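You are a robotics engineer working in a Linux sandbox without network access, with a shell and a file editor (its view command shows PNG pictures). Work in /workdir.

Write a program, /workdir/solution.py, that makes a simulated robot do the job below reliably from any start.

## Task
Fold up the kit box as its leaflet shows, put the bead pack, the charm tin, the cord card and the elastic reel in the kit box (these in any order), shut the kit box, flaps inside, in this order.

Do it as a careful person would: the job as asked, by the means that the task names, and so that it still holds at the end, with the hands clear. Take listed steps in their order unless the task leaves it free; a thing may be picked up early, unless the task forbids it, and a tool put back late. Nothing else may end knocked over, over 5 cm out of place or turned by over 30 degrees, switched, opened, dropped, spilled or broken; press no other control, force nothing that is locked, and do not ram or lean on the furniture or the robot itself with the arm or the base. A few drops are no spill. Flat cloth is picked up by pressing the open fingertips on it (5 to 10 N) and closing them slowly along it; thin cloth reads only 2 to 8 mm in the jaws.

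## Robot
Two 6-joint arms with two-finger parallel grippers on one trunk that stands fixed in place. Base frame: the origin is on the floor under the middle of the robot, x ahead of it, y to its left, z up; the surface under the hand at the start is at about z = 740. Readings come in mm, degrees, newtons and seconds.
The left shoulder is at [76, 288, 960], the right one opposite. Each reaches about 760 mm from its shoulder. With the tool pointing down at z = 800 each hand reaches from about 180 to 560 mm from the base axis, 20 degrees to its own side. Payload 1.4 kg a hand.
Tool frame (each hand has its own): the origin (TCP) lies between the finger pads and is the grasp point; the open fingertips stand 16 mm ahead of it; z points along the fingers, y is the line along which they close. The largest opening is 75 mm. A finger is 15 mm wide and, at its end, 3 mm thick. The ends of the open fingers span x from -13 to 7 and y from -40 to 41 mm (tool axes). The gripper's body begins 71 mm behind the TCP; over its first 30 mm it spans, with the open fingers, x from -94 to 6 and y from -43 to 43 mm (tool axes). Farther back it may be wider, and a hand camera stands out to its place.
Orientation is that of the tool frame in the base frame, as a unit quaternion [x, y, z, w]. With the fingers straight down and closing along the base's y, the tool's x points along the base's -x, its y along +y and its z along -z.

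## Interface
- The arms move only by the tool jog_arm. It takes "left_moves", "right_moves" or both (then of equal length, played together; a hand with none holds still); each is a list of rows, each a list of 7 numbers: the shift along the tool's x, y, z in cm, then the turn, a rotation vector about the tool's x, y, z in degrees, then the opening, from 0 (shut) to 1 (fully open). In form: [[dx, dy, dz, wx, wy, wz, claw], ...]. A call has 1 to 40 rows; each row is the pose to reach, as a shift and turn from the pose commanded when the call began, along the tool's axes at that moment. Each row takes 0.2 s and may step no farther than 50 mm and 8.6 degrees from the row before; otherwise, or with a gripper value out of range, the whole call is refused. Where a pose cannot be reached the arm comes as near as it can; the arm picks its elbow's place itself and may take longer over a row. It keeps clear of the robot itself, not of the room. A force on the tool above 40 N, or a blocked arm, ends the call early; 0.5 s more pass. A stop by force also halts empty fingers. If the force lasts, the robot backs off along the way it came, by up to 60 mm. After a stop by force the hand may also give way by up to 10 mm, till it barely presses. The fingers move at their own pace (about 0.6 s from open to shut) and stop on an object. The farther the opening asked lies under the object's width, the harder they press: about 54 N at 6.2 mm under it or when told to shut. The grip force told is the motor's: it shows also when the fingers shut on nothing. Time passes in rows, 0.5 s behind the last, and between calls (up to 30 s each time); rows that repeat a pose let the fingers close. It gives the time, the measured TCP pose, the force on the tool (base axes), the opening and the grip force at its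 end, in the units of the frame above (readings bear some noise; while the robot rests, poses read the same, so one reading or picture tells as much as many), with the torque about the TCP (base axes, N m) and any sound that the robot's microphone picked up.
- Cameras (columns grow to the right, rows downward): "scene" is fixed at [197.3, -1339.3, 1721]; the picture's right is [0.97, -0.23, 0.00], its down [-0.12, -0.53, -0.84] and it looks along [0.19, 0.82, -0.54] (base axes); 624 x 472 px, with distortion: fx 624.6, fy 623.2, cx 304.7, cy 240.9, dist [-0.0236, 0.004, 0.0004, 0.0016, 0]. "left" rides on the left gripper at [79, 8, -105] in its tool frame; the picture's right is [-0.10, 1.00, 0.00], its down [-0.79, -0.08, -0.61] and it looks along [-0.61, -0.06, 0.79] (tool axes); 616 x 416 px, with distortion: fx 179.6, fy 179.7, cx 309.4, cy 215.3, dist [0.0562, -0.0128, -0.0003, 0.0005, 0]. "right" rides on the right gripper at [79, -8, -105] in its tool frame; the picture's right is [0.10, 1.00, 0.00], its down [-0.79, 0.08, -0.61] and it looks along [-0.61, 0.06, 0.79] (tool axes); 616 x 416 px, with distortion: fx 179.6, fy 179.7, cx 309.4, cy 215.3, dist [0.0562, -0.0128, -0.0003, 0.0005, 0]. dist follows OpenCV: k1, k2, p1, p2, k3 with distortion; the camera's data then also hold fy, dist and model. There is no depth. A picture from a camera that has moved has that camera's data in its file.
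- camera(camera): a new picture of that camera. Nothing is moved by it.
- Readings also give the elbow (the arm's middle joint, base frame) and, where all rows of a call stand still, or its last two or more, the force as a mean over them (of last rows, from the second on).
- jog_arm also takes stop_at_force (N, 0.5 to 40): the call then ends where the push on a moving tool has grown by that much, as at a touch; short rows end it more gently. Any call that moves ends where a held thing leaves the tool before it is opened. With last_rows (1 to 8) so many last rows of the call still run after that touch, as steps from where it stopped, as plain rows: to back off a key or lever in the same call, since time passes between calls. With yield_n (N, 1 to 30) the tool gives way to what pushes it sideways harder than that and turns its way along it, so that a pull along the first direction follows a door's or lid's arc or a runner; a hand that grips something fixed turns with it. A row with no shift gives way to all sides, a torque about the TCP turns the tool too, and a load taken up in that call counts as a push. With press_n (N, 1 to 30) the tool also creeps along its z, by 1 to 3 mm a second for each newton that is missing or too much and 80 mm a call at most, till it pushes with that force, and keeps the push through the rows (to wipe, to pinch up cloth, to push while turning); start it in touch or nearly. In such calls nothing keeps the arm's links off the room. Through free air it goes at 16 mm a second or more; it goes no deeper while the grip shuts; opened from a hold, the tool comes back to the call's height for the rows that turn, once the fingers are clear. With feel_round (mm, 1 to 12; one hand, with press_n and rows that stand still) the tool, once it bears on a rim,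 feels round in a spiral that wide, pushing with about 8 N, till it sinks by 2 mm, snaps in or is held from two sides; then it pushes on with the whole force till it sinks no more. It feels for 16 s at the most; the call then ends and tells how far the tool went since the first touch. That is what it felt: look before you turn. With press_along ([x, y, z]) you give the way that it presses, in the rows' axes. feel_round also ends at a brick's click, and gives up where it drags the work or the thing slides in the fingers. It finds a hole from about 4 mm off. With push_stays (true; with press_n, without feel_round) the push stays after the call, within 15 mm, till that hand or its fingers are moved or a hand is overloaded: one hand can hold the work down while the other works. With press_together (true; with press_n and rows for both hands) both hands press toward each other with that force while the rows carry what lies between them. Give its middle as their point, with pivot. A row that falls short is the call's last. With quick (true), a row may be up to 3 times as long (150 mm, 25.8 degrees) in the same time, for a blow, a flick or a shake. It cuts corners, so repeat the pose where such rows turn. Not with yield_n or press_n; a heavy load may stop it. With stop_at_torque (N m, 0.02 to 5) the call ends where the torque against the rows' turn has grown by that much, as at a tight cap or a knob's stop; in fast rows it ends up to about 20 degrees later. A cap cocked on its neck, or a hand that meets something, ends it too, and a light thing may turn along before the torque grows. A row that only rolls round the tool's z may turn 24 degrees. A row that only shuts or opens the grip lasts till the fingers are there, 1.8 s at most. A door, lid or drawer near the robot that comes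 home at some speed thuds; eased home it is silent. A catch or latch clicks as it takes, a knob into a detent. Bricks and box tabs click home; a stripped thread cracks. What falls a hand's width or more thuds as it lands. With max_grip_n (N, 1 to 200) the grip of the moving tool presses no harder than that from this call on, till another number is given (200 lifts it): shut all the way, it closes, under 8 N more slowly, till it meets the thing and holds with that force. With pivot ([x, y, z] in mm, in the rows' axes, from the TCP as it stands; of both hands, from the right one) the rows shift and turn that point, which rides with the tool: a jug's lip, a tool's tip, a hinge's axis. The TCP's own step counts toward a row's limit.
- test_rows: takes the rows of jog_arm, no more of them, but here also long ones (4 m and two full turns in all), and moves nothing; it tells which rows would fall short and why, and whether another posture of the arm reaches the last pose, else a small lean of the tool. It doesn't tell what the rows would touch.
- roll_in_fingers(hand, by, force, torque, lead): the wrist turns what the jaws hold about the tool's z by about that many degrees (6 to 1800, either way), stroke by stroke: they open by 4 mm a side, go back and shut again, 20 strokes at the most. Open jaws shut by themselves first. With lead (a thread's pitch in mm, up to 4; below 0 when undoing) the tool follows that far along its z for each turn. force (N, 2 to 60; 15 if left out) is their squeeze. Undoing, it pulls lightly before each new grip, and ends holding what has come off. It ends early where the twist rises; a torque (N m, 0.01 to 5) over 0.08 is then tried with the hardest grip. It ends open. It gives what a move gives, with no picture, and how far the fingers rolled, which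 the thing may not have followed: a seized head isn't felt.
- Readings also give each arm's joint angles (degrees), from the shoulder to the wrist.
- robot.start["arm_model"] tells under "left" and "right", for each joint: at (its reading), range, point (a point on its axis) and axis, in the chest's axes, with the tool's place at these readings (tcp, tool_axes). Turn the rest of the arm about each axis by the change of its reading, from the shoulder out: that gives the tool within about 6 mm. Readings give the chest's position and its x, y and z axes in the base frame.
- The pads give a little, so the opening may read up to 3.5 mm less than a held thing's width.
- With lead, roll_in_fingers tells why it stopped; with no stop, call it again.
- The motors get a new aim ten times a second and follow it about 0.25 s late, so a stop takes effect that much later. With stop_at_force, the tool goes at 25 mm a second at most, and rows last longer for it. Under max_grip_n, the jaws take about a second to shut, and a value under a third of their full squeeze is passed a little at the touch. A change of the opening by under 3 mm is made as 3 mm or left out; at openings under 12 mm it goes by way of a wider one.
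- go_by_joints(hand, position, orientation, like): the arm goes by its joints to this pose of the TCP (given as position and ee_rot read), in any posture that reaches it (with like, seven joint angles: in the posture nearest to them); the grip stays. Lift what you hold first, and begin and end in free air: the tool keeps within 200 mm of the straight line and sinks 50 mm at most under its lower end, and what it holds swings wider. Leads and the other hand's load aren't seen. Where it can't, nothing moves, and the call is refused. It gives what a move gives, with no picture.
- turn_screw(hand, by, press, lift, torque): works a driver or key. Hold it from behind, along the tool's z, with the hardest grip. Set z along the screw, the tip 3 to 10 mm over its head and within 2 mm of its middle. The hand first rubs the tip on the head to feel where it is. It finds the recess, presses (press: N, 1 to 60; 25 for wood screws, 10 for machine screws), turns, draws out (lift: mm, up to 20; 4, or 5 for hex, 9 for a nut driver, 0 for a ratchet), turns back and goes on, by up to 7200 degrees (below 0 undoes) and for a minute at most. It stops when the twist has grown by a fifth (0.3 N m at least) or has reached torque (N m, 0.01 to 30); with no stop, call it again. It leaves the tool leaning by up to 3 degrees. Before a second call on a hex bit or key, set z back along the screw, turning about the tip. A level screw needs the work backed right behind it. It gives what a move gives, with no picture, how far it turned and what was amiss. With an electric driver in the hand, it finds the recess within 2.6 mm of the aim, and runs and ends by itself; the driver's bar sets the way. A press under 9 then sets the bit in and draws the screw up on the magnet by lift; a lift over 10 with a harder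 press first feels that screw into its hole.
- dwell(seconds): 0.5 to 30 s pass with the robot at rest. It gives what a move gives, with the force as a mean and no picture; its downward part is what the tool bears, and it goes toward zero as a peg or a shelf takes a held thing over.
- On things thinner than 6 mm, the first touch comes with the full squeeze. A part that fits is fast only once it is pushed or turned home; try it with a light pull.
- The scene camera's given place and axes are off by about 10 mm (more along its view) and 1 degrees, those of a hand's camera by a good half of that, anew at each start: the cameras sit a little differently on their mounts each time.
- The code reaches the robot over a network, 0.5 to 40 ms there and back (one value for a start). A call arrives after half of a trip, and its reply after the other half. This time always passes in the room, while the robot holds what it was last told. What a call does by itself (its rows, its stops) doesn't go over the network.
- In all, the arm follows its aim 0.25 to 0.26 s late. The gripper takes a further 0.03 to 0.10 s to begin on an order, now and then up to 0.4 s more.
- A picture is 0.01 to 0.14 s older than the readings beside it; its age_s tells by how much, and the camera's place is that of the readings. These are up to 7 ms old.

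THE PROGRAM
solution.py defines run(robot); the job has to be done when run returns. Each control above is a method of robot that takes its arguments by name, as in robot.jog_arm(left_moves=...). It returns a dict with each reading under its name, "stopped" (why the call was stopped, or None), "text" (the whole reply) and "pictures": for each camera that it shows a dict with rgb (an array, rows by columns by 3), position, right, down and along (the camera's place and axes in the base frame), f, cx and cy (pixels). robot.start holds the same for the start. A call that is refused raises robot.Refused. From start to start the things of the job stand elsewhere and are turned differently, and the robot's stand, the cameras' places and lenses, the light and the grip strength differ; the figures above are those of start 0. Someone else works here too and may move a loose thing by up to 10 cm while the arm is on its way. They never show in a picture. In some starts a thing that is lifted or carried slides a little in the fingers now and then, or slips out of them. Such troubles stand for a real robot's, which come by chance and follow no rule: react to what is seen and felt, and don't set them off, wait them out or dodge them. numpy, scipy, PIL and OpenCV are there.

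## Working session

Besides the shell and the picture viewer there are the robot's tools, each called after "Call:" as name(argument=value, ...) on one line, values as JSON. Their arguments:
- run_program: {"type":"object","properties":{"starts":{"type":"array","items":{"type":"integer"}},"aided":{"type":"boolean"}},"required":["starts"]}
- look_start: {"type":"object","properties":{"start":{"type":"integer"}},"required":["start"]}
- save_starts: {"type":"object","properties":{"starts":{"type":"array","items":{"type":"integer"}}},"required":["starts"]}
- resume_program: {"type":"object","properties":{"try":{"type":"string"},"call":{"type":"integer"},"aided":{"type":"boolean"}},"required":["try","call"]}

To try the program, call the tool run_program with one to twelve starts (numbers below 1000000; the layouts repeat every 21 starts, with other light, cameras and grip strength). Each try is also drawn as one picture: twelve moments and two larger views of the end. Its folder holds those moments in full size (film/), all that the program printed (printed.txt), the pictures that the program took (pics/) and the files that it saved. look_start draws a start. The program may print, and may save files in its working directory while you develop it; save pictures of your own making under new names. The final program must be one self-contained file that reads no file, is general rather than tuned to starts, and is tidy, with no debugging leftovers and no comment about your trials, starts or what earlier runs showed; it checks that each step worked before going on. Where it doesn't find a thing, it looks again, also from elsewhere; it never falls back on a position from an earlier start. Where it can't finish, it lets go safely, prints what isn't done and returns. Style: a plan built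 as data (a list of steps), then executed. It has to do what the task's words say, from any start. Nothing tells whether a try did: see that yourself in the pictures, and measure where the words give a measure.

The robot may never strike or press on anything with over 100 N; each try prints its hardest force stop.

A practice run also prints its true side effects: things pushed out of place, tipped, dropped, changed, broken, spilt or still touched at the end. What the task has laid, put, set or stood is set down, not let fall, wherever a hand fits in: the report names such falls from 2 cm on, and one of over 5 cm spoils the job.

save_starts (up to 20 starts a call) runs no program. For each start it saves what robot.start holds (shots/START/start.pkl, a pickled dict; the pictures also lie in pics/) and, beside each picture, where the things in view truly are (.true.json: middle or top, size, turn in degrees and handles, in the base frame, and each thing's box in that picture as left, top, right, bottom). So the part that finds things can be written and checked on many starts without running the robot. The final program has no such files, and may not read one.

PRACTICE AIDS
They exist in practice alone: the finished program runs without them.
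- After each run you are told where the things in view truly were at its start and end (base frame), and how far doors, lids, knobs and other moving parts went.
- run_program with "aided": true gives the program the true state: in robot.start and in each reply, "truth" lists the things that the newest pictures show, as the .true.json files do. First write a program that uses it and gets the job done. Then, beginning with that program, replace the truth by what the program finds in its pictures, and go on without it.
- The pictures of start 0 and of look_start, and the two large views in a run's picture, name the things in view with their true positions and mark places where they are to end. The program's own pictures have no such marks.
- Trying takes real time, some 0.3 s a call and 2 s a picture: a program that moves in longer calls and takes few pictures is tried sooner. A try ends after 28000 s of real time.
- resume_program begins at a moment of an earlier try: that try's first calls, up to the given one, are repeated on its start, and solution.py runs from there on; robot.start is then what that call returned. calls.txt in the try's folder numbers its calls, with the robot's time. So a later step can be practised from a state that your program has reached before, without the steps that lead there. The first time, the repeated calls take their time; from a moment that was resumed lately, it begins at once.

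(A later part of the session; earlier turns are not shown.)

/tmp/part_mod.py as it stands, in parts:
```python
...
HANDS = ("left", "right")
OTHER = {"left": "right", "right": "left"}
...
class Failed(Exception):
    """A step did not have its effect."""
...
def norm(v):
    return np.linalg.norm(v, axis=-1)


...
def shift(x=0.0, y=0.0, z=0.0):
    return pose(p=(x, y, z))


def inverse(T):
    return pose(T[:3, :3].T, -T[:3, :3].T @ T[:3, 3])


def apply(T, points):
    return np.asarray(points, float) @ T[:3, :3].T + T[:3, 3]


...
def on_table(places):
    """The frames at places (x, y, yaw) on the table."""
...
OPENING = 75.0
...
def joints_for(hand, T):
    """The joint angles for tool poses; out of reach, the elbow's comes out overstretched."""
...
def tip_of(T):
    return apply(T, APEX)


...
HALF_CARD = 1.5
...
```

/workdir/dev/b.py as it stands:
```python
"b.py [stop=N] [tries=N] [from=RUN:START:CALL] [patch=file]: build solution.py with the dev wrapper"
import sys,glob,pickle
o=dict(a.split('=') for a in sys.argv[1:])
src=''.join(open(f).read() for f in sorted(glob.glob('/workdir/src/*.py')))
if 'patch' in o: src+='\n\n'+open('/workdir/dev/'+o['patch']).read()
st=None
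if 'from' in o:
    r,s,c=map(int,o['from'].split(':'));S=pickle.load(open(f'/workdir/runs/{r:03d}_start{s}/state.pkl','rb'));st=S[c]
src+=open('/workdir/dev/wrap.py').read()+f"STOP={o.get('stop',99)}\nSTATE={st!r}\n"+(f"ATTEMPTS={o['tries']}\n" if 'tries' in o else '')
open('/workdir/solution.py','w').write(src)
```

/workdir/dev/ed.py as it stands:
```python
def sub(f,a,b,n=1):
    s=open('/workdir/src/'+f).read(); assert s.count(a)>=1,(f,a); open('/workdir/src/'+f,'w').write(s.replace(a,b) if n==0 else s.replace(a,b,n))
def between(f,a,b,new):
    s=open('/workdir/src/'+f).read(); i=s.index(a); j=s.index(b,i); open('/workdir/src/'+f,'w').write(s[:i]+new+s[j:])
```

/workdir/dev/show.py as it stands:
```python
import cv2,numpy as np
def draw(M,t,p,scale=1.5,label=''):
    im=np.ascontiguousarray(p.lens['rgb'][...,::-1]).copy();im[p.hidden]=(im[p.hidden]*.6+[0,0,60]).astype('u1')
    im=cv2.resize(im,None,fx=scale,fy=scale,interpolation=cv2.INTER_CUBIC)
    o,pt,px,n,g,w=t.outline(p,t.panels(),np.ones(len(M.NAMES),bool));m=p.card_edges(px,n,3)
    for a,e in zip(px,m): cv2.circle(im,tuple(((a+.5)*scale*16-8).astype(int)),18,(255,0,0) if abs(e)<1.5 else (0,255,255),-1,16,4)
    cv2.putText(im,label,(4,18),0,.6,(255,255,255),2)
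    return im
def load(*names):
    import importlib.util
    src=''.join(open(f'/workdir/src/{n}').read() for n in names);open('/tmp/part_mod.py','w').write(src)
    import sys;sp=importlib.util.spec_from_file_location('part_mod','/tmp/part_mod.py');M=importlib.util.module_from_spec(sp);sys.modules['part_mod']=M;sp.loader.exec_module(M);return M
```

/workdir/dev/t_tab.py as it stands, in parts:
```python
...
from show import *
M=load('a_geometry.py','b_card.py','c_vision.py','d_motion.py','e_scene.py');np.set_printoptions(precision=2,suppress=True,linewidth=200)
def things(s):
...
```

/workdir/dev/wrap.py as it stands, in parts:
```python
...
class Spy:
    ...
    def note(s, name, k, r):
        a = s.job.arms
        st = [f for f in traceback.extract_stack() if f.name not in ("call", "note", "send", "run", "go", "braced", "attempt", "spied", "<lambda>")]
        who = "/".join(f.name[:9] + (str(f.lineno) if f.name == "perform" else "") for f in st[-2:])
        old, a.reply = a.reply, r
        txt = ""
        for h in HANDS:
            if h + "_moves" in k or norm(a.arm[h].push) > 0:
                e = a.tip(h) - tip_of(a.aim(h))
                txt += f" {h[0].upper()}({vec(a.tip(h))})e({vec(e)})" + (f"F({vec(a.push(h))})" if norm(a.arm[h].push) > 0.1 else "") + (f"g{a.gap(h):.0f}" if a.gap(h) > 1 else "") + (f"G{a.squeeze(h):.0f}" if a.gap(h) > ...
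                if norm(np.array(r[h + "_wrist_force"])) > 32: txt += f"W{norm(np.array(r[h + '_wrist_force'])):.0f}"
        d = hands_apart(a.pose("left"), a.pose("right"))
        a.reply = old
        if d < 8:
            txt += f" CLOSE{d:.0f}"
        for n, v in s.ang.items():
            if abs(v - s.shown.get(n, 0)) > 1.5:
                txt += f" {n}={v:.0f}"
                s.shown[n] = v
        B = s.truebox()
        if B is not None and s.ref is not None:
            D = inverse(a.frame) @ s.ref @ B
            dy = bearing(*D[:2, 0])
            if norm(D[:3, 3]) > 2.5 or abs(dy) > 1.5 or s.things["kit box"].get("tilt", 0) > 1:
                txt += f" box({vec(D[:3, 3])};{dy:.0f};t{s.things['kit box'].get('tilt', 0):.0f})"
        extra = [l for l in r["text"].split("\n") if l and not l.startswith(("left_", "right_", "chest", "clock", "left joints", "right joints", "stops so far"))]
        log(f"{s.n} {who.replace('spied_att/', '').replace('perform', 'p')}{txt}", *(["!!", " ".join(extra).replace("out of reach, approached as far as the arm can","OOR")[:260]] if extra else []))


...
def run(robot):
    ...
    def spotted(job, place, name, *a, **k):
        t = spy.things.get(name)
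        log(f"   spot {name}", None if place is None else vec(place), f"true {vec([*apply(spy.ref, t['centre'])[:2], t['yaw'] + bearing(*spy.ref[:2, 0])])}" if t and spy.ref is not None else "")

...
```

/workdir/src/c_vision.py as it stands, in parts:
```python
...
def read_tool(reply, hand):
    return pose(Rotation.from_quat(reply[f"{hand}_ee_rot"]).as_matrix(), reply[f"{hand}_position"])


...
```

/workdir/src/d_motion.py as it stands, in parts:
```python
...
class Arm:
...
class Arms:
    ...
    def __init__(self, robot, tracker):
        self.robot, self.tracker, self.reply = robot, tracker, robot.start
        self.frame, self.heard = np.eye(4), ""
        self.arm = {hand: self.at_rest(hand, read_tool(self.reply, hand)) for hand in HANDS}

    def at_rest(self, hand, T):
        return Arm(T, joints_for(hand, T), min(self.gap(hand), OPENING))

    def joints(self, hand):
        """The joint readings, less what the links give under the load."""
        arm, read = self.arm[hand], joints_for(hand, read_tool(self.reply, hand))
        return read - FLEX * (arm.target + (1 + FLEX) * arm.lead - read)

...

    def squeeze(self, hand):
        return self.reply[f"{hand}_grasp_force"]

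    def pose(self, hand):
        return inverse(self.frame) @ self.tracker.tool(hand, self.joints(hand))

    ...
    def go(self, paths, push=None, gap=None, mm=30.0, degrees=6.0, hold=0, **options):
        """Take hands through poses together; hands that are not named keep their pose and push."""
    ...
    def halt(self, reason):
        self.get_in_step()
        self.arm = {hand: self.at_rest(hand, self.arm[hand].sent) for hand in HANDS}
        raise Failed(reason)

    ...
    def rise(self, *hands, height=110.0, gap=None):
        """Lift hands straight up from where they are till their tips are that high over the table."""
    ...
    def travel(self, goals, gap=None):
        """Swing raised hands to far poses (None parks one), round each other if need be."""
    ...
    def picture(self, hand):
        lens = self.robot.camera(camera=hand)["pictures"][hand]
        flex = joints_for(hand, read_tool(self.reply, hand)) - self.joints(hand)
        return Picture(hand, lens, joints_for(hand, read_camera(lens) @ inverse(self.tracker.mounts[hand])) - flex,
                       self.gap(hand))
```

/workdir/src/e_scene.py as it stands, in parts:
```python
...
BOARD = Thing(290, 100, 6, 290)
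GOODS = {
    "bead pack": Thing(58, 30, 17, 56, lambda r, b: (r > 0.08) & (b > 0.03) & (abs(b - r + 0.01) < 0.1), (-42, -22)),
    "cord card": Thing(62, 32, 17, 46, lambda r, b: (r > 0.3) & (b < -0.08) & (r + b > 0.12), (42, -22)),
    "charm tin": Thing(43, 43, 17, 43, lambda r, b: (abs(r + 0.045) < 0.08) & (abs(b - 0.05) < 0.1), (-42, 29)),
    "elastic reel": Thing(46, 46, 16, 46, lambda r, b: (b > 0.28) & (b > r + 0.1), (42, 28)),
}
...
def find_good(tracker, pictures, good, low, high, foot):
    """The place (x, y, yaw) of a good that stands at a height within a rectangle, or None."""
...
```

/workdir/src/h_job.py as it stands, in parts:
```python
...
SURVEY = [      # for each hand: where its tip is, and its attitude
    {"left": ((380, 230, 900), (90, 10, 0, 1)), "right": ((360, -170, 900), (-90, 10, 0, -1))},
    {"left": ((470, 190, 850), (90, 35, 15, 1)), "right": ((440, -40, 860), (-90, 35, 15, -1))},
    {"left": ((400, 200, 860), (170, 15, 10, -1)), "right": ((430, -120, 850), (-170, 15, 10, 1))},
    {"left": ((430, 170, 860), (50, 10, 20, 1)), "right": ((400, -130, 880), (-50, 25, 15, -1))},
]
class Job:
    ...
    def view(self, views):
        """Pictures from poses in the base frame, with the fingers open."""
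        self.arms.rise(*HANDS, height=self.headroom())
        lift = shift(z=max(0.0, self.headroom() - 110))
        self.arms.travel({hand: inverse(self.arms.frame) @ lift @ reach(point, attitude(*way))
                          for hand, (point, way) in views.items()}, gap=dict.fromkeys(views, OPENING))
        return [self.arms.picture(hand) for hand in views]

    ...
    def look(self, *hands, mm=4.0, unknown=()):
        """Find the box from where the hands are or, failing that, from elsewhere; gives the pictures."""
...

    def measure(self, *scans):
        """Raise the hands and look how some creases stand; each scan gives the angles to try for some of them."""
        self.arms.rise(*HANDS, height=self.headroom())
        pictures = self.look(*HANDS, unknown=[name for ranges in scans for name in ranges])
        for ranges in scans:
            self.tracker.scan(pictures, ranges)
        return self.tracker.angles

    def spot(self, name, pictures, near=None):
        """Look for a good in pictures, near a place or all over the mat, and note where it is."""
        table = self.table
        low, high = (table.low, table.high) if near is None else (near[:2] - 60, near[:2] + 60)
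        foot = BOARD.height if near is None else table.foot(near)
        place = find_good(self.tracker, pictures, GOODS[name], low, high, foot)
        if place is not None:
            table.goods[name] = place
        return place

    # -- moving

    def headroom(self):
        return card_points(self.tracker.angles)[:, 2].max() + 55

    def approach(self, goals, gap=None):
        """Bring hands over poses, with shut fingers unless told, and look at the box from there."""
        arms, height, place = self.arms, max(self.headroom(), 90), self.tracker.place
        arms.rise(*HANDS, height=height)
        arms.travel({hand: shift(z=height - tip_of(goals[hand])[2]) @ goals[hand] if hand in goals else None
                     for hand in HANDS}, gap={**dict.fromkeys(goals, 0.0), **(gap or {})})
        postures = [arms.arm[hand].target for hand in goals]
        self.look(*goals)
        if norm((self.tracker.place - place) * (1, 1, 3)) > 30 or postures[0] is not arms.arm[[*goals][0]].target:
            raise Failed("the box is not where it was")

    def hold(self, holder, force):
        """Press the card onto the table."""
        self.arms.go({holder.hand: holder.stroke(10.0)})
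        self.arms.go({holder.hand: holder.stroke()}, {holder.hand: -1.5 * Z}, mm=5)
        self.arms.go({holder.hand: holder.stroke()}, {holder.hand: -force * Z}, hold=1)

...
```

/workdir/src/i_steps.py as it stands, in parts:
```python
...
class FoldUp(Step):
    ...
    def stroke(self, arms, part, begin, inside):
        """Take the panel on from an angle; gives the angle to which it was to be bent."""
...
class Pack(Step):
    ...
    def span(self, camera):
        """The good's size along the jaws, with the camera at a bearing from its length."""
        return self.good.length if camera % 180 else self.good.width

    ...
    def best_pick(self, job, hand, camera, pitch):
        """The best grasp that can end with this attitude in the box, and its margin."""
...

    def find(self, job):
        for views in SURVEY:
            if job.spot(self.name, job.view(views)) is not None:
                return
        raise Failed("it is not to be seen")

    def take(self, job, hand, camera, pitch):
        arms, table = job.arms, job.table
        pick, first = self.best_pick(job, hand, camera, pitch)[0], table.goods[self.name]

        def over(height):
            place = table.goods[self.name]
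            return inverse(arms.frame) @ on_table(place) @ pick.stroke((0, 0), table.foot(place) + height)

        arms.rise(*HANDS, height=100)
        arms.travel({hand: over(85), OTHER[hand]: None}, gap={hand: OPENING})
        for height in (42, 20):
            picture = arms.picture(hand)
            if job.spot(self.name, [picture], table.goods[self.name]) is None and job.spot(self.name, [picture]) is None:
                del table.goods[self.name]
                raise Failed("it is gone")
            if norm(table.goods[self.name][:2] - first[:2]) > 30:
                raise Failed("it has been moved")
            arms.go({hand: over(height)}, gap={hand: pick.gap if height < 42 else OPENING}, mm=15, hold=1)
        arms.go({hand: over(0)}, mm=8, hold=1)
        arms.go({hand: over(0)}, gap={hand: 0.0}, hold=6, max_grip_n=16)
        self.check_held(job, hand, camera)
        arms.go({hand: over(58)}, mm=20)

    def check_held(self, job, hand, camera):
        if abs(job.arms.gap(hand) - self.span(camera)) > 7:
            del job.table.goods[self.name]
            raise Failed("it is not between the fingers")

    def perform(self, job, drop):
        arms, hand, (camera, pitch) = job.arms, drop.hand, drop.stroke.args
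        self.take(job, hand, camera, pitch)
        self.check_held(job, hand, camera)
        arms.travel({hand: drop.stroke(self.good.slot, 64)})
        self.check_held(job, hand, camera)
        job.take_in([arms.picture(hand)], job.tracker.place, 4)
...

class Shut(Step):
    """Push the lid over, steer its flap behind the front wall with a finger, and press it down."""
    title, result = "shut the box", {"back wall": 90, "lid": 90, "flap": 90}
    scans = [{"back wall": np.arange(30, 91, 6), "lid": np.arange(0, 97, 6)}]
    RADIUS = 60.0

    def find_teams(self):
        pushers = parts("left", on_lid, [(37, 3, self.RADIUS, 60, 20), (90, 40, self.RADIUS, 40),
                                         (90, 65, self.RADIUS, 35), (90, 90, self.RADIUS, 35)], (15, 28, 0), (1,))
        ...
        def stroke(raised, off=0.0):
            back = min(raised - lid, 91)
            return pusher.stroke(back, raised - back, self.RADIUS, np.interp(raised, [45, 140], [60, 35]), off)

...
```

```bash
cd /workdir && cat > /tmp/e.py <<'E'
import sys;sys.path.insert(0,'dev')
from ed import *
between('h_job.py','    def spot(self, name, pictures, near=None):','    # -- moving','''    def spot(self, name, pictures, near=None, higher=0.0):
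        """Look for a good in pictures, near a place or all over the mat, and note where it is."""
        table = self.table
        low, high = (table.low, table.high) if near is None else (near[:2] - 60, near[:2] + 60)
        foot = BOARD.height if near is None else table.foot(near)
        place = find_good(self.tracker, pictures, GOODS[name], low, high, foot + higher)
        if place is not None:
            table.goods[name] = place
        return place is not None

''')
sub('h_job.py','''        """Pictures from poses in the base frame, with the fingers open."""''','''        """Pictures from poses in the base frame; fingers that are empty open."""''')
sub('h_job.py','''                          for hand, (point, way) in views.items()}, gap=dict.fromkeys(views, OPENING))''',
'''                          for hand, (point, way) in views.items()},
                         gap={hand: OPENING for hand in views if not self.arms.laden(hand)})''')
sub('d_motion.py','''    def squeeze(self, hand):
        return self.reply[f"{hand}_grasp_force"]
''','''    def laden(self, hand):
        """Whether the fingers are told to shut and something thicker than card keeps them open."""
        return self.arm[hand].gap == 0 and self.gap(hand) > 20
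''')
between('i_steps.py','    def find(self, job):','class Shut','''    def find(self, job):
        if not any(job.spot(self.name, job.view(views)) for views in SURVEY):
            raise Failed("it is not to be seen")

    def over(self, job, pick, place, height):
        return inverse(job.arms.frame) @ on_table(place) @ pick.stroke((0, 0), job.table.foot(place) + height)

    def take(self, job, pick):
        """Look at the good on the way down, feel how high it stands, and shut the fingers on it."""
        arms, goods, hand, name = job.arms, job.table.goods, pick.hand, self.name
        first = goods[name]

        def over(height):
            return self.over(job, pick, goods[name], height)

        arms.rise(*HANDS, height=100)
        arms.travel({hand: over(85), OTHER[hand]: None}, gap={hand: OPENING})
        for height, gap in ((42, OPENING), (20, pick.gap)):
            pictures = [arms.picture(hand)]
            if not (job.spot(name, pictures, goods[name]) or job.spot(name, pictures)):
                del goods[name]
                raise Failed("it is gone")
            if norm(goods[name][:2] - first[:2]) > 35:
                raise Failed("it has been moved")
            arms.go({hand: over(height)}, gap={hand: gap}, mm=15, hold=1)
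        arms.go({hand: over(-9)}, {hand: -1.5 * Z}, mm=6, hold=1)
        higher = arms.tip(hand)[2] - job.table.foot(goods[name]) - HALF_CARD
        if higher > 12:
            raise Failed("a finger stands on something")
        job.spot(name, pictures, goods[name], higher)
        arms.go({hand: over(higher)}, mm=5, hold=1)
        arms.go({hand: over(higher)}, gap={hand: 0.0}, hold=6, max_grip_n=16)
        return goods.pop(name)

    @staticmethod
    def set_down(arms, hand, T):
        arms.go({hand: shift(z=6) @ T}, mm=12)
        arms.go({hand: shift(z=-2) @ T}, push={hand: -1.5 * Z}, mm=3, hold=1)
        held = arms.gap(hand)
        arms.go({hand: arms.pose(hand)}, gap={hand: held + 9}, hold=3, max_grip_n=200)
        arms.rise(hand, height=100)
        return held

    def perform(self, job, drop):
        arms, hand, (camera, pitch) = job.arms, drop.hand, drop.stroke.args

        def check(gap):
            if abs(gap - self.span(camera)) > 7:
                raise Failed("it is not between the fingers")

        pick = self.best_pick(job, hand, camera, pitch)[0]
        source = self.take(job, pick)
        check(arms.gap(hand))
        try:
            arms.go({hand: self.over(job, pick, source, 58)}, mm=20)
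            check(arms.gap(hand))
            arms.travel({hand: drop.stroke(self.good.slot, 64)})
            check(arms.gap(hand))
            job.look_again(hand)
            arms.go({hand: drop.stroke(self.good.slot, 52)}, mm=10, hold=1)
            check(self.set_down(arms, hand, drop.stroke(self.good.slot, 3)))
        except Failed:
            if arms.laden(hand):
                arms.rise(hand, height=job.headroom())
                arms.travel({hand: self.over(job, pick, source, 64)})
                self.set_down(arms, hand, self.over(job, pick, source, 0))
            raise


''')
between('h_job.py','    def approach(self, goals, gap=None):','    def hold(self','''    def approach(self, goals, gap=None):
        """Bring hands over poses, with shut fingers unless told, and look at the box from there."""
        arms, height = self.arms, max(self.headroom(), 90)
        arms.rise(*HANDS, height=height)
        arms.travel({hand: shift(z=height - tip_of(goals[hand])[2]) @ goals[hand] if hand in goals else None
                     for hand in HANDS}, gap={**dict.fromkeys(goals, 0.0), **(gap or {})})
        self.look_again(*goals)

''')
sub('h_job.py','''    def measure(self, *scans):''','''    def look_again(self, *hands):
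        """Make sure that the box is still under the hands."""
        place, tip = self.tracker.place, apply(self.arms.frame, self.arms.tip(hands[0]))
        self.look(*hands)
        moved = norm((self.tracker.place - place) * (1, 1, 3)), norm(apply(self.arms.frame, self.arms.tip(hands[0])) - tip)
        if max(moved) > 30:
            raise Failed("the box is not where it was")

    def measure(self, *scans):''')
sub('d_motion.py','''        self.arm = {hand: self.at_rest(hand, self.arm[hand].sent) for hand in HANDS}
        raise''','''        self.arm = {hand: Arm(arm.sent, joints_for(hand, arm.sent), arm.gap if self.laden(hand) else self.gap(hand))
                    for hand, arm in self.arm.items()}
        raise''')
between('d_motion.py','        self.arm = {hand: self.at_rest(hand, read_tool','    def joints(self','''        poses = {hand: read_tool(self.reply, hand) for hand in HANDS}
        self.arm = {hand: Arm(T, joints_for(hand, T), OPENING) for hand, T in poses.items()}

''')
sub('e_scene.py','(-42, -22)','(-42, -25)');sub('e_scene.py','(42, -22)','(42, -25)');sub('e_scene.py','(-42, 29)','(-42, 25)');sub('e_scene.py','(42, 28)','(42, 25)')
E
python3 /tmp/e.py; sed -i 's/ + (f"G{a.squeeze(h):.0f}" if a.gap(h) > 1 and a.squeeze(h) > 1 else "")/ + (f"G{r[h + '"'"'_grasp_force'"'"']:.0f}" if a.gap(h) > 1 and r[h + "_grasp_force"] > 1 else "")/; s/None if place is None else vec(place)/vec(job.table.goods[name]) if place else None/' dev/wrap.py; grep -n "squeeze(\|at_rest\|\.spot(" src/*.py dev/wrap.py; python3 dev/t_plan.py | tail -7; cat src/c_vision.py
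```

```text
src/h_job.py:35:            self.spot(name, pictures)
src/i_steps.py:355:        if not any(job.spot(self.name, job.view(views)) for views in SURVEY):
src/i_steps.py:373:            if not (job.spot(name, pictures, goods[name]) or job.spot(name, pictures)):
src/i_steps.py:383:        job.spot(name, pictures, goods[name], higher)
raise the lid 38 [3, 14] 0.0
put the bead pack in the box 20 [20] 0.1
put the cord card in the box 14 [14] 0.1
put the charm tin in the box 24 [24] 0.6
put the elastic reel in the box 22 [22] 0.6
shut the box 9 [3, 3] 0.0
66 [array([349., 300., 888.]), array([ 349., -300.,  888.])]
# ---------------------------------------------------------------- pictures

MAT_TINT = np.array([-0.25, -0.08])     # log(red / green), log(blue / green)


def read_tool(reply, hand):
    return pose(Rotation.from_quat(reply[f"{hand}_ee_rot"]).as_matrix(), reply[f"{hand}_position"])


def read_camera(data):
    axes = np.column_stack([data["right"], data["down"], data["along"]])
    return pose(Rotation.from_matrix(axes).as_matrix(), data["position"])


def disc(size):
    return cv2.getStructuringElement(cv2.MORPH_ELLIPSE, (size, size))


def opened(mask, size):
    return cv2.morphologyEx(mask.astype("u1"), cv2.MORPH_OPEN, disc(size)) > 0


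def grown(mask, size):
    return cv2.dilate(mask.astype("u1"), disc(size)) > 0


def tint(rgb):
    logs = np.log(rgb + 4.0)
    return logs[..., 0] - logs[..., 1], logs[..., 2] - logs[..., 1]


class Picture:
    """A hand camera's picture, colour-balanced on the green mat and sorted by colour."""

    def __init__(self, hand, lens, q, gap):
        self.hand, self.lens, self.q, self.gap = hand, lens, q, gap
        rgb = cv2.GaussianBlur(np.asarray(self.lens["rgb"], "f4"), (0, 0), 0.6)
        red, blue = tint(rgb)
        greenish = (red < -0.15) & (blue < 0.02) & (blue > -0.25) & (rgb[..., 1] > 60)
        if greenish.mean() > 0.02:
            gain = np.exp(MAT_TINT - [np.median(red[greenish]), np.median(blue[greenish])])
            rgb *= np.array([gain[0], 1.0, gain[1]], "f4")
        self.rgb = rgb
        self.magenta = rgb[..., 0] + rgb[..., 2] - 2 * rgb[..., 1]
        red, blue = tint(cv2.GaussianBlur(rgb, (0, 0), 0.8))
        self.red, self.blue = red, blue
        dark = rgb.max(-1) < 0.33 * np.percentile(rgb[..., 1], 80)
        self.pink = (red > 0.11) & (red + blue > 0.15) & (blue > -0.05) & (blue < red + 0.06) & ~dark
        self.mat = (red < -0.13) & (red + blue < -0.19) & (blue > -0.22) & (blue > red) & ~dark
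        grey = ~self.pink & ~self.mat & (abs(red) < 0.16) & (abs(blue - red) < 0.16) | dark
        core = opened(grey, 11)
        self.hidden = grown(core | opened(grey, 5) & grown(core, 25), 5)

    def project(self, camera, points):
        """Pixels of points seen from a camera pose; NaN outside the lens's field."""
        local = (points - camera[:3, 3]) @ camera[:3, :3]
        depth = np.where(local[..., 2] > 5, local[..., 2], np.nan)
        x, y = local[..., 0] / depth, local[..., 1] / depth
        r2 = x * x + y * y
        k1, k2, p1, p2, k3 = self.lens["dist"]
        scale = np.where(r2 < 4.2, 1 + r2 * (k1 + r2 * (k2 + r2 * k3)), np.nan)
        u = x * scale + 2 * p1 * x * y + p2 * (r2 + 2 * x * x)
        v = y * scale + p1 * (r2 + 2 * y * y) + 2 * p2 * x * y
        return np.stack([self.lens["f"] * u + self.lens["cx"], self.lens["fy"] * v + self.lens["cy"]], -1)

    def slopes(self, camera, points):
        """Pixels of points, and how they change per mm along x, y and z."""
        pixels = self.project(camera, points)
        return pixels, 10 * (self.project(camera, points[:, None] + 0.1 * np.eye(3)) - pixels[:, None])

    @staticmethod
    def sample(layer, pixels, outside=0.0, order=0):
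        where = np.nan_to_num(pixels, nan=-9.0)
        return ndimage.map_coordinates(layer, [where[..., 1], where[..., 0]], order=order, cval=outside)

    def card_edges(self, pixels, normals, radius):
        """How far along each normal the pink card ends, within a radius; NaN where it does not."""
        offsets = np.arange(-radius - 3, radius + 3.01, 0.5)
        line = pixels[:, None] + normals[:, None] * offsets[:, None]
        level = self.sample(self.magenta, line, np.nan, order=1)
        pink, hidden = self.sample(self.pink, line), self.sample(self.hidden, line, 1)
        drop = np.nan_to_num(level[:, 5:-7] - level[:, 7:-5])
        inside, beyond = level[:, 2:-10], np.minimum(level[:, 8:-4], level[:, 10:-2])
        valid = pink[:, 1:-11] & ~hidden[:, 6:-6] & ~hidden[:, 10:-2] & (beyond < 0.5 * inside)
        valid &= (drop >= np.roll(drop, 1, 1)) & (drop >= np.roll(drop, -1, 1)) & (drop > 5)
        valid[:, [0, -1]] = False
        offsets = offsets[6:-6]
        best = np.where(valid, np.minimum(drop, 14) * np.exp(-(offsets / radius) ** 2), 0).argmax(1)
        row, best = np.arange(len(best)), np.clip(best, 1, len(offsets) - 2)
        before, peak, after = (drop[row, best + k] for k in (-1, 0, 1))
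        fine = np.clip(0.5 * (before - after) / (before - 2 * peak + after - 1e-6), -1, 1)
        return np.where(valid[row, best], offsets[best] + 0.5 * fine, np.nan)

    def fingertip(self, near, way):
        """The pixel of a dark fingertip that points along `way`, on a lighter ground, or None."""
        frame = np.array([[-way[1], way[0]], way])
        offsets = grid(np.arange(-26, 26, 0.5), np.arange(-30, 26, 0.5)).reshape(104, 112, 2)
        patch = self.sample(self.rgb[..., :2].max(-1), near + offsets @ frame, order=1)
        dark, light = np.percentile(patch[30:74, :16], 20), np.percentile(patch[:, -30:], 15)
        parts = ndimage.label(patch < (dark + light) / 2)[0]
        roots = parts[30:74, 4][parts[30:74, 4] > 0]
        if light < 1.4 * dark or not len(roots):
            return None
        finger = offsets[parts == np.bincount(roots).argmax()]
        end = finger[:, 1].max()
        point = finger[finger[:, 1] > end - 2]
        if end > 22 or np.ptp(point[:, 0]) > 7:
            return None
        return near + np.array([point[:, 0].mean(), end]) @ frame


# ---------------------------------------------------------------- where things are

class Tracker:
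    """A Kalman filter over the arms' errors, the box's place and its creases' angles.

    An arm truly stands at its readings plus fixed joint offsets plus offsets that
    drift with its posture, on a shifted shoulder; its camera sits off its mount.
    """
    OFFSET = {"left": slice(0, 6), "right": slice(21, 27)}
    DRIFT = {"left": slice(6, 12), "right": slice(27, 33)}
    BASE = {"left": slice(12, 15), "right": slice(33, 36)}
    MOUNT = {"left": slice(15, 21), "right": slice(36, 42)}
    PLACE, TILT, ANGLES = slice(42, 45), slice(45, 48), slice(48, 48 + len(CREASES))
    DRIFT_SPREAD = np.array([0.12, 0.15, 0.2, 0.3, 0.3, 0.3])

    def __init__(self, start):
        self.mounts = {h: inverse(read_tool(start, h)) @ read_camera(start["pictures"][h]) for h in HANDS}
        self.posture = {h: joints_for(h, read_tool(start, h)) for h in HANDS}
        arm = [1.5, 1.5, 2, 3, 2, 2, *self.DRIFT_SPREAD, 12, 12, 6, 7, 7, 7, 1.2, 1.2, 1.2]
        self.x = np.zeros(self.ANGLES.stop)
        self.P = np.diag(np.square(2 * arm + [300, 300, 90] + [0.05] * 3 + [0.3] * len(CREASES)))

    @property
    def place(self):
        return self.x[self.PLACE].copy()

    @property
    def angles(self):
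        return dict(zip(CREASES, self.x[self.ANGLES]))

    def forget(self, part, value, spread):
        index = np.arange(len(self.x))[part]
        self.x[index], self.P[index], self.P[:, index] = value, 0.0, 0.0
        self.P[index, index] = np.square(spread)

    def expect_place(self, place, mm=6.0, degrees=3.0):
        self.forget(self.PLACE, place, [mm, mm, degrees])

    def expect_angles(self, angles, spread=4.0):
        for name, angle in angles.items():
            self.forget(self.ANGLES.start + CREASES.index(name), angle, spread)

    def tool(self, hand, q):
        """The tool's true pose at these joint readings."""
        x = self.x
        return shift(*x[self.BASE[hand]]) @ tool_at(hand, q + x[self.OFFSET[hand]] + x[self.DRIFT[hand]])

    def joints(self, hand, T):
        """The joint readings at which the tool truly has these poses."""
        x = self.x
        return joints_for(hand, shift(*-x[self.BASE[hand]]) @ T) - x[self.OFFSET[hand]] - x[self.DRIFT[hand]]

    def mount(self, hand):
        offset, angles = np.split(self.x[self.MOUNT[hand]], 2)
        return self.mounts[hand] @ pose(turn(unit(angles), norm(angles)), offset)

    def camera(self, picture):
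        return self.tool(picture.hand, picture.q) @ self.mount(picture.hand)

    def own_gripper(self, picture):
        """The pixels that the gripper under the camera covers."""
        half = picture.gap / 2
        finger = [(x, half + y, z) for x, y, z in ((8, -2, 18), (8, 5, 18), (-8, -2, 18), (-8, 5, 18),
                                                   (8, -2, -71), (8, 26, -71), (-94, -2, -71), (-94, 26, -71))]
        mask = np.zeros(picture.mat.shape, "u1")
        for corners in (finger, np.array(finger) * (1, -1, 1), grid((-96, 12), (-46, 46), (-62, -101))):
            pixels = picture.project(self.mount(picture.hand), np.array(corners, float))
            cv2.fillConvexPoly(mask, cv2.convexHull(pixels[np.isfinite(pixels[:, 0])].astype("i4")), 1)
        return mask > 0

    def box(self):
        lift, nod, roll = self.x[self.TILT]
        return on_table(self.place) @ pose(turn(X, nod) @ turn(Y, roll), lift * Z)

    def panels(self, angles=None):
        return self.box() @ np.array(list(fold({**self.angles, **(angles or {})}).values()))

    def outline(self, picture, places, chosen):
        """The rim points of chosen panels at which the picture should show the pink ending."""
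        camera = self.camera(picture)
        eye, keep = camera[:3, 3], chosen[RIM_OWNER]
        owners, cut = RIM_OWNER[keep], RIM_CUT[keep]
        points = carried(places, owners, RIM_POINT[keep])
        outward = np.einsum("nij,nj->ni", places[owners, :3, :3], RIM_NORMAL[keep])
        facing = places[owners, :3, 2]
        facing = facing * np.sign(((eye - points) * facing).sum(1))[:, None]
        points = points + HALF_CARD * facing
        pixels, slopes = picture.slopes(camera, points)
        along = np.einsum("ni,nij->nj", np.cross(outward, facing), slopes)
        normals = unit(along[:, ::-1] * (1, -1))
        gradient = np.einsum("nij,nj->ni", slopes, normals)
        sense = np.sign((gradient * outward).sum(1))[:, None]
        normals, gradient = normals * sense, gradient * sense
        aside = 2.5 * gradient / np.square(gradient).sum(1)[:, None]
        rays = np.nan_to_num(points - eye + np.array([0 * aside, -aside, aside, 5 * outward]))
        at, inner, outer, beside = first_card(places, eye, rays.reshape(-1, 3)).reshape(4, -1)
        stripe = cut & (-2 * HALF_CARD * (gradient * facing).sum(1) > 1.3)
        slit = abs(beside - 1) < 0.03
        seen = (at > 0.985) & np.isfinite(inner) & (np.isinf(outer) | stripe) & ~slit
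        seen &= ((gradient * outward).sum(1) > 0.2) & ~picture.sample(picture.hidden, pixels, 1)
        weights = np.minimum(norm(along), 1.0)
        return [a[seen] for a in (owners, points, pixels, normals, gradient, weights)]

    def sensitivity(self, picture, points, gradient, owners=None):
        """How each measurement along a gradient changes with each state."""
        hand, x = picture.hand, self.x
        J = np.zeros((len(points), len(x)))

        def turning(centres, axes):
            return np.radians(np.cross(points, gradient) @ axes.T - gradient @ np.cross(axes, centres).T)

        camera = self.camera(picture)
        J[:, self.MOUNT[hand]] = -np.hstack([gradient @ camera[:3, :3], turning(camera[:3, 3], camera[:3, :3].T)])
        if owners is not None:
            *_, centres, axes = arm_chain(hand, picture.q + x[self.OFFSET[hand]] + x[self.DRIFT[hand]])
            J[:, self.OFFSET[hand]] = J[:, self.DRIFT[hand]] = -turning(centres + x[self.BASE[hand]], axes)
            J[:, self.BASE[hand]] = -gradient
            box, places = self.box(), self.panels()[1:]
            nod, roll, yaw = turning(box[:3, 3], box[:3, :3].T).T
            J[:, self.PLACE] = np.column_stack([gradient[:, :2], yaw])
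            J[:, self.TILT] = np.column_stack([gradient[:, 2], nod, roll])
            hinges = np.array([apply(T, PANELS[name].hinge) for name, T in zip(CREASES, places)])
            axes = np.array([T[:3, :3] @ PANELS[name].axis for name, T in zip(CREASES, places)])
            J[:, self.ANGLES] = turning(hinges, axes) * MOVED_BY[owners]
        return J

    def correct(self, prior, J, misses, weights):
        """One Gauss-Newton step from the present state; gives the covariance after it."""
        known = np.linalg.inv(self.P)
        P = np.linalg.inv(known + J.T @ (J * weights[:, None]))
        self.x = self.x + P @ (J.T @ (weights * misses) + known @ (prior - self.x))
        return P

    def use_fingertips(self, picture):
        """Correct the camera's mount by where the open fingers' points show."""
        hand = picture.hand
        local = APEX + np.outer([-1, 1], Y) * (picture.gap / 2 + 1.7)
        tool = self.tool(hand, picture.q)
        points = apply(tool, local)
        pixels, slopes = picture.slopes(self.camera(picture), points)
        found = [picture.fingertip(at, unit(tool[:3, 2] @ slope)) for at, slope in zip(pixels, slopes)]
        if any(pixel is None for pixel in found):
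            return False
        J = self.sensitivity(picture, np.repeat(points, 2, 0), slopes.transpose(0, 2, 1).reshape(4, 3))
        misses = (np.array(found) - pixels).ravel()
        if misses @ np.linalg.solve(J @ self.P @ J.T + np.eye(4), misses) > 20:
            return False
        self.P = self.correct(self.x, J, misses, np.full(4, 1.0))
        return True

    def move_on(self, picture, load=0.0):
        """Let the drifting offsets fade with the change of posture, and loosen under a load."""
        hand = picture.hand
        keep = np.exp(-norm(picture.q - self.posture[hand]) / 60 - 0.02)
        self.posture[hand], part = picture.q, self.DRIFT[hand]
        self.x[part] *= keep
        self.P[part] *= keep
        self.P[:, part] *= keep
        self.P[part, part] += np.diag(self.DRIFT_SPREAD ** 2 * (1 - keep ** 2 + (load / 4) ** 2))

    def fit(self, picture, chosen, prior, radii):
        """Fit the chosen panels' outline; gives the covariance, and how much of the outline was met."""
        P, met, expected = self.P, 0.0, 0.0
        for radius in radii:
            owners, points, pixels, normals, gradient, weights = self.outline(picture, self.panels(), chosen)
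            misses = picture.card_edges(pixels, normals, radius)
            found = np.isfinite(misses)
            met, expected = weights[abs(misses) < 1.5].sum(), weights.sum()
            if found.sum() < 12:
                break
            J = self.sensitivity(picture, points[found], gradient[found], owners[found])
            begin, left = self.x, misses[found]
            for scale in np.array([0.6, 0.3, 0.15]) * radius:
                scale = max(scale, 0.7)
                trust = weights[found] / (1 + (left / scale) ** 2) ** 2 / (2.0 * scale) ** 2
                self.x = begin
                P = self.correct(prior, J, misses[found], trust)
                left = misses[found] - J @ (self.x - begin)
        return P, met, expected

    def agreement(self, picture, angles, chosen):
        """How well the picture bears out the chosen panels at these angles."""
        places = self.panels(angles)
        _, _, pixels, normals, _, weights = self.outline(picture, places, chosen)
        misses = np.nan_to_num(picture.card_edges(pixels, normals, 4), nan=9.0)
        keep = chosen[FACE_OWNER]
        faces = picture.project(self.camera(picture), carried(places, FACE_OWNER[keep], FACE_POINT[keep]))
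        return weights @ (1.5 * np.exp(-(misses / 2.5) ** 2) - 0.5) - 2.0 * picture.sample(picture.mat, faces).sum()

    def scan(self, pictures, ranges):
        """Try all angles in these ranges on the pictures and take the best; gives its agreement."""
        chosen = MOVED_BY[:, [CREASES.index(name) for name in ranges]].any(1)
        trials = [dict(zip(ranges, values)) for values in itertools.product(*ranges.values())]
        scores = [sum(self.agreement(picture, trial, chosen) for picture in pictures) for trial in trials]
        self.expect_angles(trials[int(np.argmax(scores))], 3.0)
        return max(scores)

    def overlap(self, picture, places):
        """How well the box covers the picture's pink at each of these places."""
        panels = np.array(list(fold(self.angles).values()))
        inside = carried(panels, FACE_OWNER, FACE_POINT)[::6]
        around = carried(panels, RIM_OWNER, RIM_POINT + 10 * RIM_NORMAL)[RIM_CUT][::4]
        eye = apply(inverse(self.box()), self.camera(picture)[:3, 3])
        around = around[np.isinf(first_card(panels, eye, around - eye))]
        votes = np.where(picture.pink, 1.0, np.where(picture.hidden, 0.0, -1.0)).astype("f4")
        votes, scores = cv2.GaussianBlur(votes, (0, 0), 2), []
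        points = np.vstack([inside, around])
        weights = np.r_[np.ones(len(inside)), np.full(len(around), -0.6)]
        for some in np.array_split(places, len(places) // 2000 + 1):
            frames = on_table(some)
            world = points @ frames[:, :3, :3].transpose(0, 2, 1) + frames[:, None, :3, 3]
            scores.append(picture.sample(votes, picture.project(self.camera(picture), world)) @ weights)
        return np.concatenate(scores)

    def candidates(self, pictures, mm, degrees):
        """Places round the believed one at which the box could lie, the likeliest first."""
        def scored(centre, span, step, arc, notch):
            across = np.arange(-span, span + 1, step)
            places = centre + grid(across, across, np.arange(-arc, arc + 1, notch))
            return places[np.argsort(-sum(self.overlap(picture, places) for picture in pictures))]

        places = scored(self.place, mm, 16, degrees, 8)
        for _ in range(4):
            if len(places):
                yield scored(places[0], 16, 4, 8, 2)[0]
                places = places[(abs(wrap(places[:, 2] - places[0, 2])) > 30) | (norm(places - places[0]) > 60)]

    def update(self, picture, unknown=(), begin=None):
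        """Take in a picture, leaving out what hangs on creases of unknown angle; False if it does not fit."""
        chosen = ~MOVED_BY[:, [CREASES.index(name) for name in unknown]].any(1)
        prior = self.x.copy()
        if begin is not None:
            self.x[self.PLACE] = begin
        P, met, expected = self.fit(picture, chosen, prior, (20, 12, 7, 4, 3, 3))
        self.last_fit = met, expected
        if met < max(20, 0.55 * expected):
            self.x = prior
            return False
        self.P = P
        return True
```

```bash
cd /workdir; (python3 dev/t_plan.py 0 1 2 3 4 5 6 7 8 9 > /tmp/p1.txt 2>&1 & python3 dev/t_plan.py 10 11 12 13 14 15 16 17 18 19 > /tmp/p2.txt 2>&1; wait; cat /tmp/p1.txt /tmp/p2.txt | sed -E 's/^([0-9]+) .* rw[0-9]+/\1/'); python3 dev/b.py
```

```text
0 >413,81,8 l8 bp9 cc9 ct11 er10 shut11 33s
1 >388,149,-11 l6 bp11 cc9 ct10 er10 shut11 29s
2 >427,76,6 l6 bp11 cc9 ct11 er9 shut11 16s
3 >405,115,-1 l9 bp11 cc9 ct11 er10 shut11 22s
4 >366,122,-1 l7 bp11 cc10 ct11 er10 shut11 24s
5 >350,158,-8 l6 bp10 cc10 ct11 er10 shut10 20s
6 >371,140,1 l9 bp11 cc9 ct11 er10 shut11 18s
7 >467,141,-5 l6 bp9 cc8 ct10 er9 shut11 22s
8 >379,54,2 l8 bp11 cc9 ct11 er9 shut11 22s
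9 >404,103,12 l6 bp11 cc9 ct11 er6 shut11 19s
10 >426,45,0 l8 bp11 cc10 ct11 er10 shut11 19s
11 >412,119,-1 l7 bp11 cc9 ct11 er10 shut11 37s
12 >431,86,4 l7 bp11 cc9 ct11 er8 shut11 18s
13 >460,56,1 l6 bp11 cc9 ct11 er8 shut11 18s
14 >431,44,-17 l5 bp10 cc10 ct11 er10 shut11 21s
15 >363,125,2 l7 bp9 cc10 ct11 er10 shut11 23s
16 >405,229,9 l4 bp9 cc8 ct9 er9 shut11 24s
17 >366,185,-3 l7 bp9 cc9 ct10 er9 shut11 23s
18 >404,109,11 l4 bp11 cc9 ct11 er8 shut11 14s
19 >361,132,-10 l6 bp10 cc10 ct11 er10 shut11 19s
```

Call:
run_program(starts=[1,3,4,5,6,7,8,10,12,14], aided=true)

```text
start 1: the program ran to its end; ended at 201 s after 139 calls; force stops 0; side effects: none; picture: runs/072_start1/film.png
truly, at the start (base frame, mm): kit box middle [422.0, 62.0, 741.0], turned -123.0 degrees; bead pack middle [338.0, -139.0, 754.0], turned -127.0 degrees; kit box inside top [423.0, 61.0, 743.0], turned -123.0 degrees; charm tin middle [393.0, -182.0, 754.0], turned -127.0 degrees; cord card middle [453.0, -227.0, 754.0], turned -127.0 degrees; elastic reel middle [512.0, -273.0, 754.0], turned -127.0 degrees; kit box wall top middle [329.0, 122.0, 741.0], turned to -0.0 degrees (shut 90.0, open 0.0); kit box front wall middle [350.0, 108.0, 741.0], turned to -0.0 degrees (shut 90.0, open 0.0); kit box inner wall middle [308.0, 135.0, 741.0], turned to 0.0 degrees (shut 90.0, open 0.0); kit box right front ear middle [284.0, 10.0, 741.0], turned to -0.0 degrees (shut 90.0, open 0.0); beige goods board middle [425.0, -206.0, 743.0], turned -127.0 degrees; kit box right side middle [358.0, -37.0, 741.0], turned to 0.0 degrees (shut 90.0, open 0.0); kit box left front ear middle [412.0, 209.0, 741.0], turned to -0.0 degrees (shut 90.0, open 0.0); kit box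 left side middle [486.0, 161.0, 741.0], turned to 0.0 degrees (shut 90.0, open 0.0); kit box back wall middle [494.0, 16.0, 741.0], turned to -0.0 degrees (shut 90.0, open 0.0); kit box right back ear middle [430.0, -83.0, 741.0], turned to 0.0 degrees (shut 90.0, open 0.0)
truly, at the end (base frame, mm): kit box middle [424.0, 55.0, 742.0], turned -123.0 degrees; bead pack middle [338.0, -139.0, 754.0], turned -127.0 degrees; kit box inside top [425.0, 54.0, 743.0], turned -123.0 degrees; charm tin middle [393.0, -182.0, 754.0], turned -127.0 degrees; cord card middle [453.0, -227.0, 754.0], turned -127.0 degrees; elastic reel middle [512.0, -273.0, 754.0], turned -127.0 degrees; kit box left front ear middle [405.0, 187.0, 763.0], turned to -1.2 degrees (shut 90.0, open 0.0); beige goods board middle [425.0, -206.0, 743.0], turned -127.0 degrees; kit box right back ear middle [441.0, -74.0, 763.0], turned to -1.0 degrees (shut 90.0, open 0.0); kit box left side middle [478.0, 139.0, 763.0], turned to 82.5 degrees (shut 90.0, open 0.0); kit box right side middle [370.0, -28.0, 763.0], turned to 83.6 degrees (shut 90.0, open 0.0); kit box inner wall middle [311.0, 129.0, 742.0], turned to 0.0 degrees (shut 90.0, open 0.0); kit box wall top middle [331.0, 116.0, 742.0], turned to 0.0 degrees (shut 90.0, open 0.0); kit box front wall middle [352.0, 102.0, 742.0], turned to 0.0 degrees (shut 90.0, open 0.0); kit box right lid wing middle [507.0, -127.0, 742.0], turned to 0.0 degrees (shut 90.0, open 0.0); kit box right front ear middle [296.0, 20.0, 763.0], turned to -1.0 degrees (shut 90.0, open 0.0)
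truly, parts that move: kit box wall top turns from 90 (shut) to 0 (open) degrees: -0 at the start, -0 to -0 on the way, 0 at the end; kit box front wall turns from 90 (shut) to 0 (open) degrees: -0 at the start, -0 to -0 on the way, 0 at the end; kit box inner wall turns from 90 (shut) to 0 (open) degrees: 0 at the start, 0 to 0 on the way, 0 at the end; kit box right front ear turns from 90 (shut) to 0 (open) degrees: -0 at the start, -12.7 to -0 on the way, -1 at the end; kit box right side turns from 90 (shut) to 0 (open) degrees: 0 at the start, 0 to 140.4 on the way, 83.6 at the end; kit box left front ear turns from 90 (shut) to 0 (open) degrees: -0 at the start, -9.8 to -0 on the way, -1.2 at the end; kit box left side turns from 90 (shut) to 0 (open) degrees: 0 at the start, 0 to 139 on the way, 82.5 at the end; kit box back wall turns from 90 (shut) to 0 (open) degrees: -0 at the start, -0 to -0 on the way, -0 at the end
fold in the left back ear: the box is not where it was
fold in the left back ear: the box is not where it was
fold in the left back ear: the box is not where it was
fold in the left back ear: the box is not where it was
Giving up: 4 tries did not do it. Not done: fold in the left back ear; fold in the left front ear; fold in the

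start 3: the program ran to its end; ended at 771 s after 538 calls; force stops 0; side effects: kit board was pushed out of place; picture: runs/072_start3/film.png
truly, at the start (base frame, mm): kit box middle [502.0, 113.0, 741.0], turned 12.0 degrees; bead pack middle [471.0, -227.0, 754.0], turned 45.0 degrees; kit box inside top [502.0, 115.0, 743.0], turned 12.0 degrees; charm tin middle [422.0, -178.0, 754.0], turned 46.0 degrees; cord card middle [368.0, -125.0, 754.0], turned 45.0 degrees; elastic reel middle [315.0, -73.0, 754.0], turned 46.0 degrees; kit box left side middle [386.0, 89.0, 741.0], turned to 0.0 degrees (shut 90.0, open 0.0); kit box left back ear middle [369.0, 172.0, 741.0], turned to 0.0 degrees (shut 90.0, open 0.0); kit box left front ear middle [405.0, 3.0, 741.0], turned to -0.0 degrees (shut 90.0, open 0.0); kit box left lid wing middle [361.0, 256.0, 741.0], turned to 0.0 degrees (shut 90.0, open 0.0); kit box back wall middle [484.0, 197.0, 741.0], turned to -0.0 degrees (shut 90.0, open 0.0); kit box front wall middle [520.0, 29.0, 741.0], turned to -0.0 degrees (shut 90.0, open 0.0); kit box lid middle [467.0, 276.0, 741.0], turned to -0.0 degrees (shut 90.0, open 0.0); kit box wall top middle [525.0, 5.0, 741.0], turned to -0.0 degrees (shut 90.0, open 0.0); beige goods board middle [393.0, -150.0, 743.0], turned 45.0 degrees; kit box inner wall middle [530.0, -19.0, 741.0], turned to 0.0 degrees (shut 90.0, open 0.0)
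truly, at the end (base frame, mm): kit box middle [389.0, 188.0, 742.0], turned 1.0 degrees; bead pack middle [503.0, -281.0, 754.0], turned 32.0 degrees; kit box inside top [389.0, 190.0, 743.0], turned 1.0 degrees; charm tin middle [466.0, -222.0, 754.0], turned 32.0 degrees; cord card middle [426.0, -159.0, 754.0], turned 32.0 degrees; elastic reel middle [386.0, -95.0, 754.0], turned 32.0 degrees; kit box wall top middle [390.0, 127.0, 785.0], turned to 80.6 degrees (shut 90.0, open 0.0); kit box lid flap middle [384.0, 423.0, 756.0], turned to 58.2 degrees (shut 90.0, open 0.0); kit box inner wall middle [390.0, 131.0, 765.0], turned to 98.3 degrees (shut 90.0, open 0.0); kit box front wall middle [390.0, 124.0, 763.0], turned to 89.4 degrees (shut 90.0, open 0.0); kit box left front ear middle [321.0, 126.0, 763.0], turned to 89.5 degrees (shut 90.0, open 0.0); kit box left side middle [292.0, 187.0, 763.0], turned to 89.8 degrees (shut 90.0, open 0.0); kit box left back ear middle [315.0, 253.0, 763.0], turned to 77.8 degrees (shut 90.0, open 0.0); kit box right back ear middle [460.0, 252.0, 763.0], turned to 86.2 degrees (shut 90.0, open 0.0); kit box right side middle [486.0, 190.0, 763.0], turned to 89.4 degrees (shut 90.0, open 0.0); kit box back wall middle [387.0, 274.0, 742.0], turned to -0.0 degrees (shut 90.0, open 0.0)
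truly, parts that move: kit box left side turns from 90 (shut) to 0 (open) degrees: 0 at the start, 0 to 137.5 on the way, 89.8 at the end; kit box left back ear turns from 90 (shut) to 0 (open) degrees: 0 at the start, -6.5 to 168.1 on the way, 77.8 at the end; kit box left front ear turns from 90 (shut) to 0 (open) degrees: -0 at the start, -6.5 to 164.2 on the way, 89.5 at the end; kit box left lid wing turns from 90 (shut) to 0 (open) degrees: 0 at the start, 0 to 160.3 on the way, 95.6 at the end; kit box back wall turns from 90 (shut) to 0 (open) degrees: -0 at the start, -0.5 to 1.4 on the way, -0 at the end; kit box front wall turns from 90 (shut) to 0 (open) degrees: -0 at the start, -0.2 to 91.2 on the way, 89.4 at the end; kit box lid turns from 90 (shut) to 0 (open) degrees: -0 at the start, -0.1 to 0.3 on the way, 0 at the end; kit box wall top turns from 90 (shut) to 0 (open) degrees: -0 at the start, -0 to 96.6 on the way, 80.6 at the end
fold in the left back ear: stopped in row 3 (right hand): the arm was blocked (hand on something outside); the
fold in the left back ear: stopped in row 3 (right hand): the arm was blocked (hand on something outside); the
fold in the left back ear: stopped in row 3 (right hand): the arm was blocked (hand on something outside); the
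fold in the right back ear: it stands at 56 degrees
raise the lid: stopped in row 3 (right hand): the arm was blocked (hand on something outside); the commanded p
raise the lid: stopped in row 3 (right hand): the arm was blocked (hand on something outside); the commanded p
raise the lid: stopped in row 3 (right hand): the arm was blocked (hand on something outside); the commanded p
raise the lid: stopped in row 3 (right hand): the arm was blocked (hand on something outside); the commanded p
Giving up: 4 tries did not do it. Not done: raise the lid; put the bead pack in the box; put the cord card in

start 4: the program ran to its end; ended at 836 s after 532 calls; force stops 0; side effects: none; picture: runs/072_start4/film.png
truly, at the start (base frame, mm): kit box middle [489.0, 150.0, 741.0], turned 45.0 degrees; bead pack middle [383.0, -135.0, 754.0], turned -94.0 degrees; kit box inside top [488.0, 151.0, 743.0], turned 45.0 degrees; charm tin middle [453.0, -140.0, 754.0], turned -94.0 degrees; cord card middle [527.0, -145.0, 754.0], turned -94.0 degrees; elastic reel middle [602.0, -150.0, 754.0], turned -94.0 degrees; kit box left back ear middle [346.0, 126.0, 741.0], turned to 0.0 degrees (shut 90.0, open 0.0); kit box left lid wing middle [293.0, 192.0, 741.0], turned to 0.0 degrees (shut 90.0, open 0.0); kit box back wall middle [428.0, 210.0, 741.0], turned to -0.0 degrees (shut 90.0, open 0.0); kit box lid middle [371.0, 267.0, 741.0], turned to -0.0 degrees (shut 90.0, open 0.0); kit box left side middle [406.0, 66.0, 741.0], turned to 0.0 degrees (shut 90.0, open 0.0); kit box lid flap middle [317.0, 321.0, 741.0], turned to 0.0 degrees (shut 90.0, open 0.0); kit box right lid wing middle [445.0, 345.0, 741.0], turned to 0.0 degrees (shut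 90.0, open 0.0); kit box left front ear middle [468.0, 4.0, 741.0], turned to -0.0 degrees (shut 90.0, open 0.0); kit box right back ear middle [512.0, 293.0, 741.0], turned to 0.0 degrees (shut 90.0, open 0.0); kit box front wall middle [550.0, 89.0, 741.0], turned to -0.0 degrees (shut 90.0, open 0.0)
truly, at the end (base frame, mm): kit box middle [511.0, 142.0, 742.0], turned 74.0 degrees; bead pack middle [383.0, -135.0, 754.0], turned -94.0 degrees; kit box inside top [509.0, 142.0, 743.0], turned 74.0 degrees; charm tin middle [453.0, -140.0, 754.0], turned -94.0 degrees; cord card middle [527.0, -145.0, 754.0], turned -94.0 degrees; elastic reel middle [602.0, -150.0, 754.0], turned -94.0 degrees; kit box right lid wing middle [373.0, 274.0, 757.0], turned to 101.4 degrees (shut 90.0, open 0.0); kit box lid flap middle [285.0, 207.0, 756.0], turned to 56.9 degrees (shut 90.0, open 0.0); kit box lid middle [351.0, 188.0, 741.0], turned to 0.0 degrees (shut 90.0, open 0.0); kit box right back ear middle [472.0, 228.0, 763.0], turned to 89.4 degrees (shut 90.0, open 0.0); kit box back wall middle [428.0, 165.0, 742.0], turned to -0.0 degrees (shut 90.0, open 0.0); kit box left lid wing middle [323.0, 102.0, 757.0], turned to 98.1 degrees (shut 90.0, open 0.0); kit box right side middle [537.0, 235.0, 763.0], turned to 89.9 degrees (shut 90.0, open 0.0); kit box left back ear middle [427.0, 90.0, 763.0], turned to 77.2 degrees (shut 90.0, open 0.0); beige goods board middle [493.0, -143.0, 743.0], turned -94.0 degrees; kit box wall top middle [569.0, 125.0, 785.0], turned to 82.1 degrees (shut 90.0, open 0.0)
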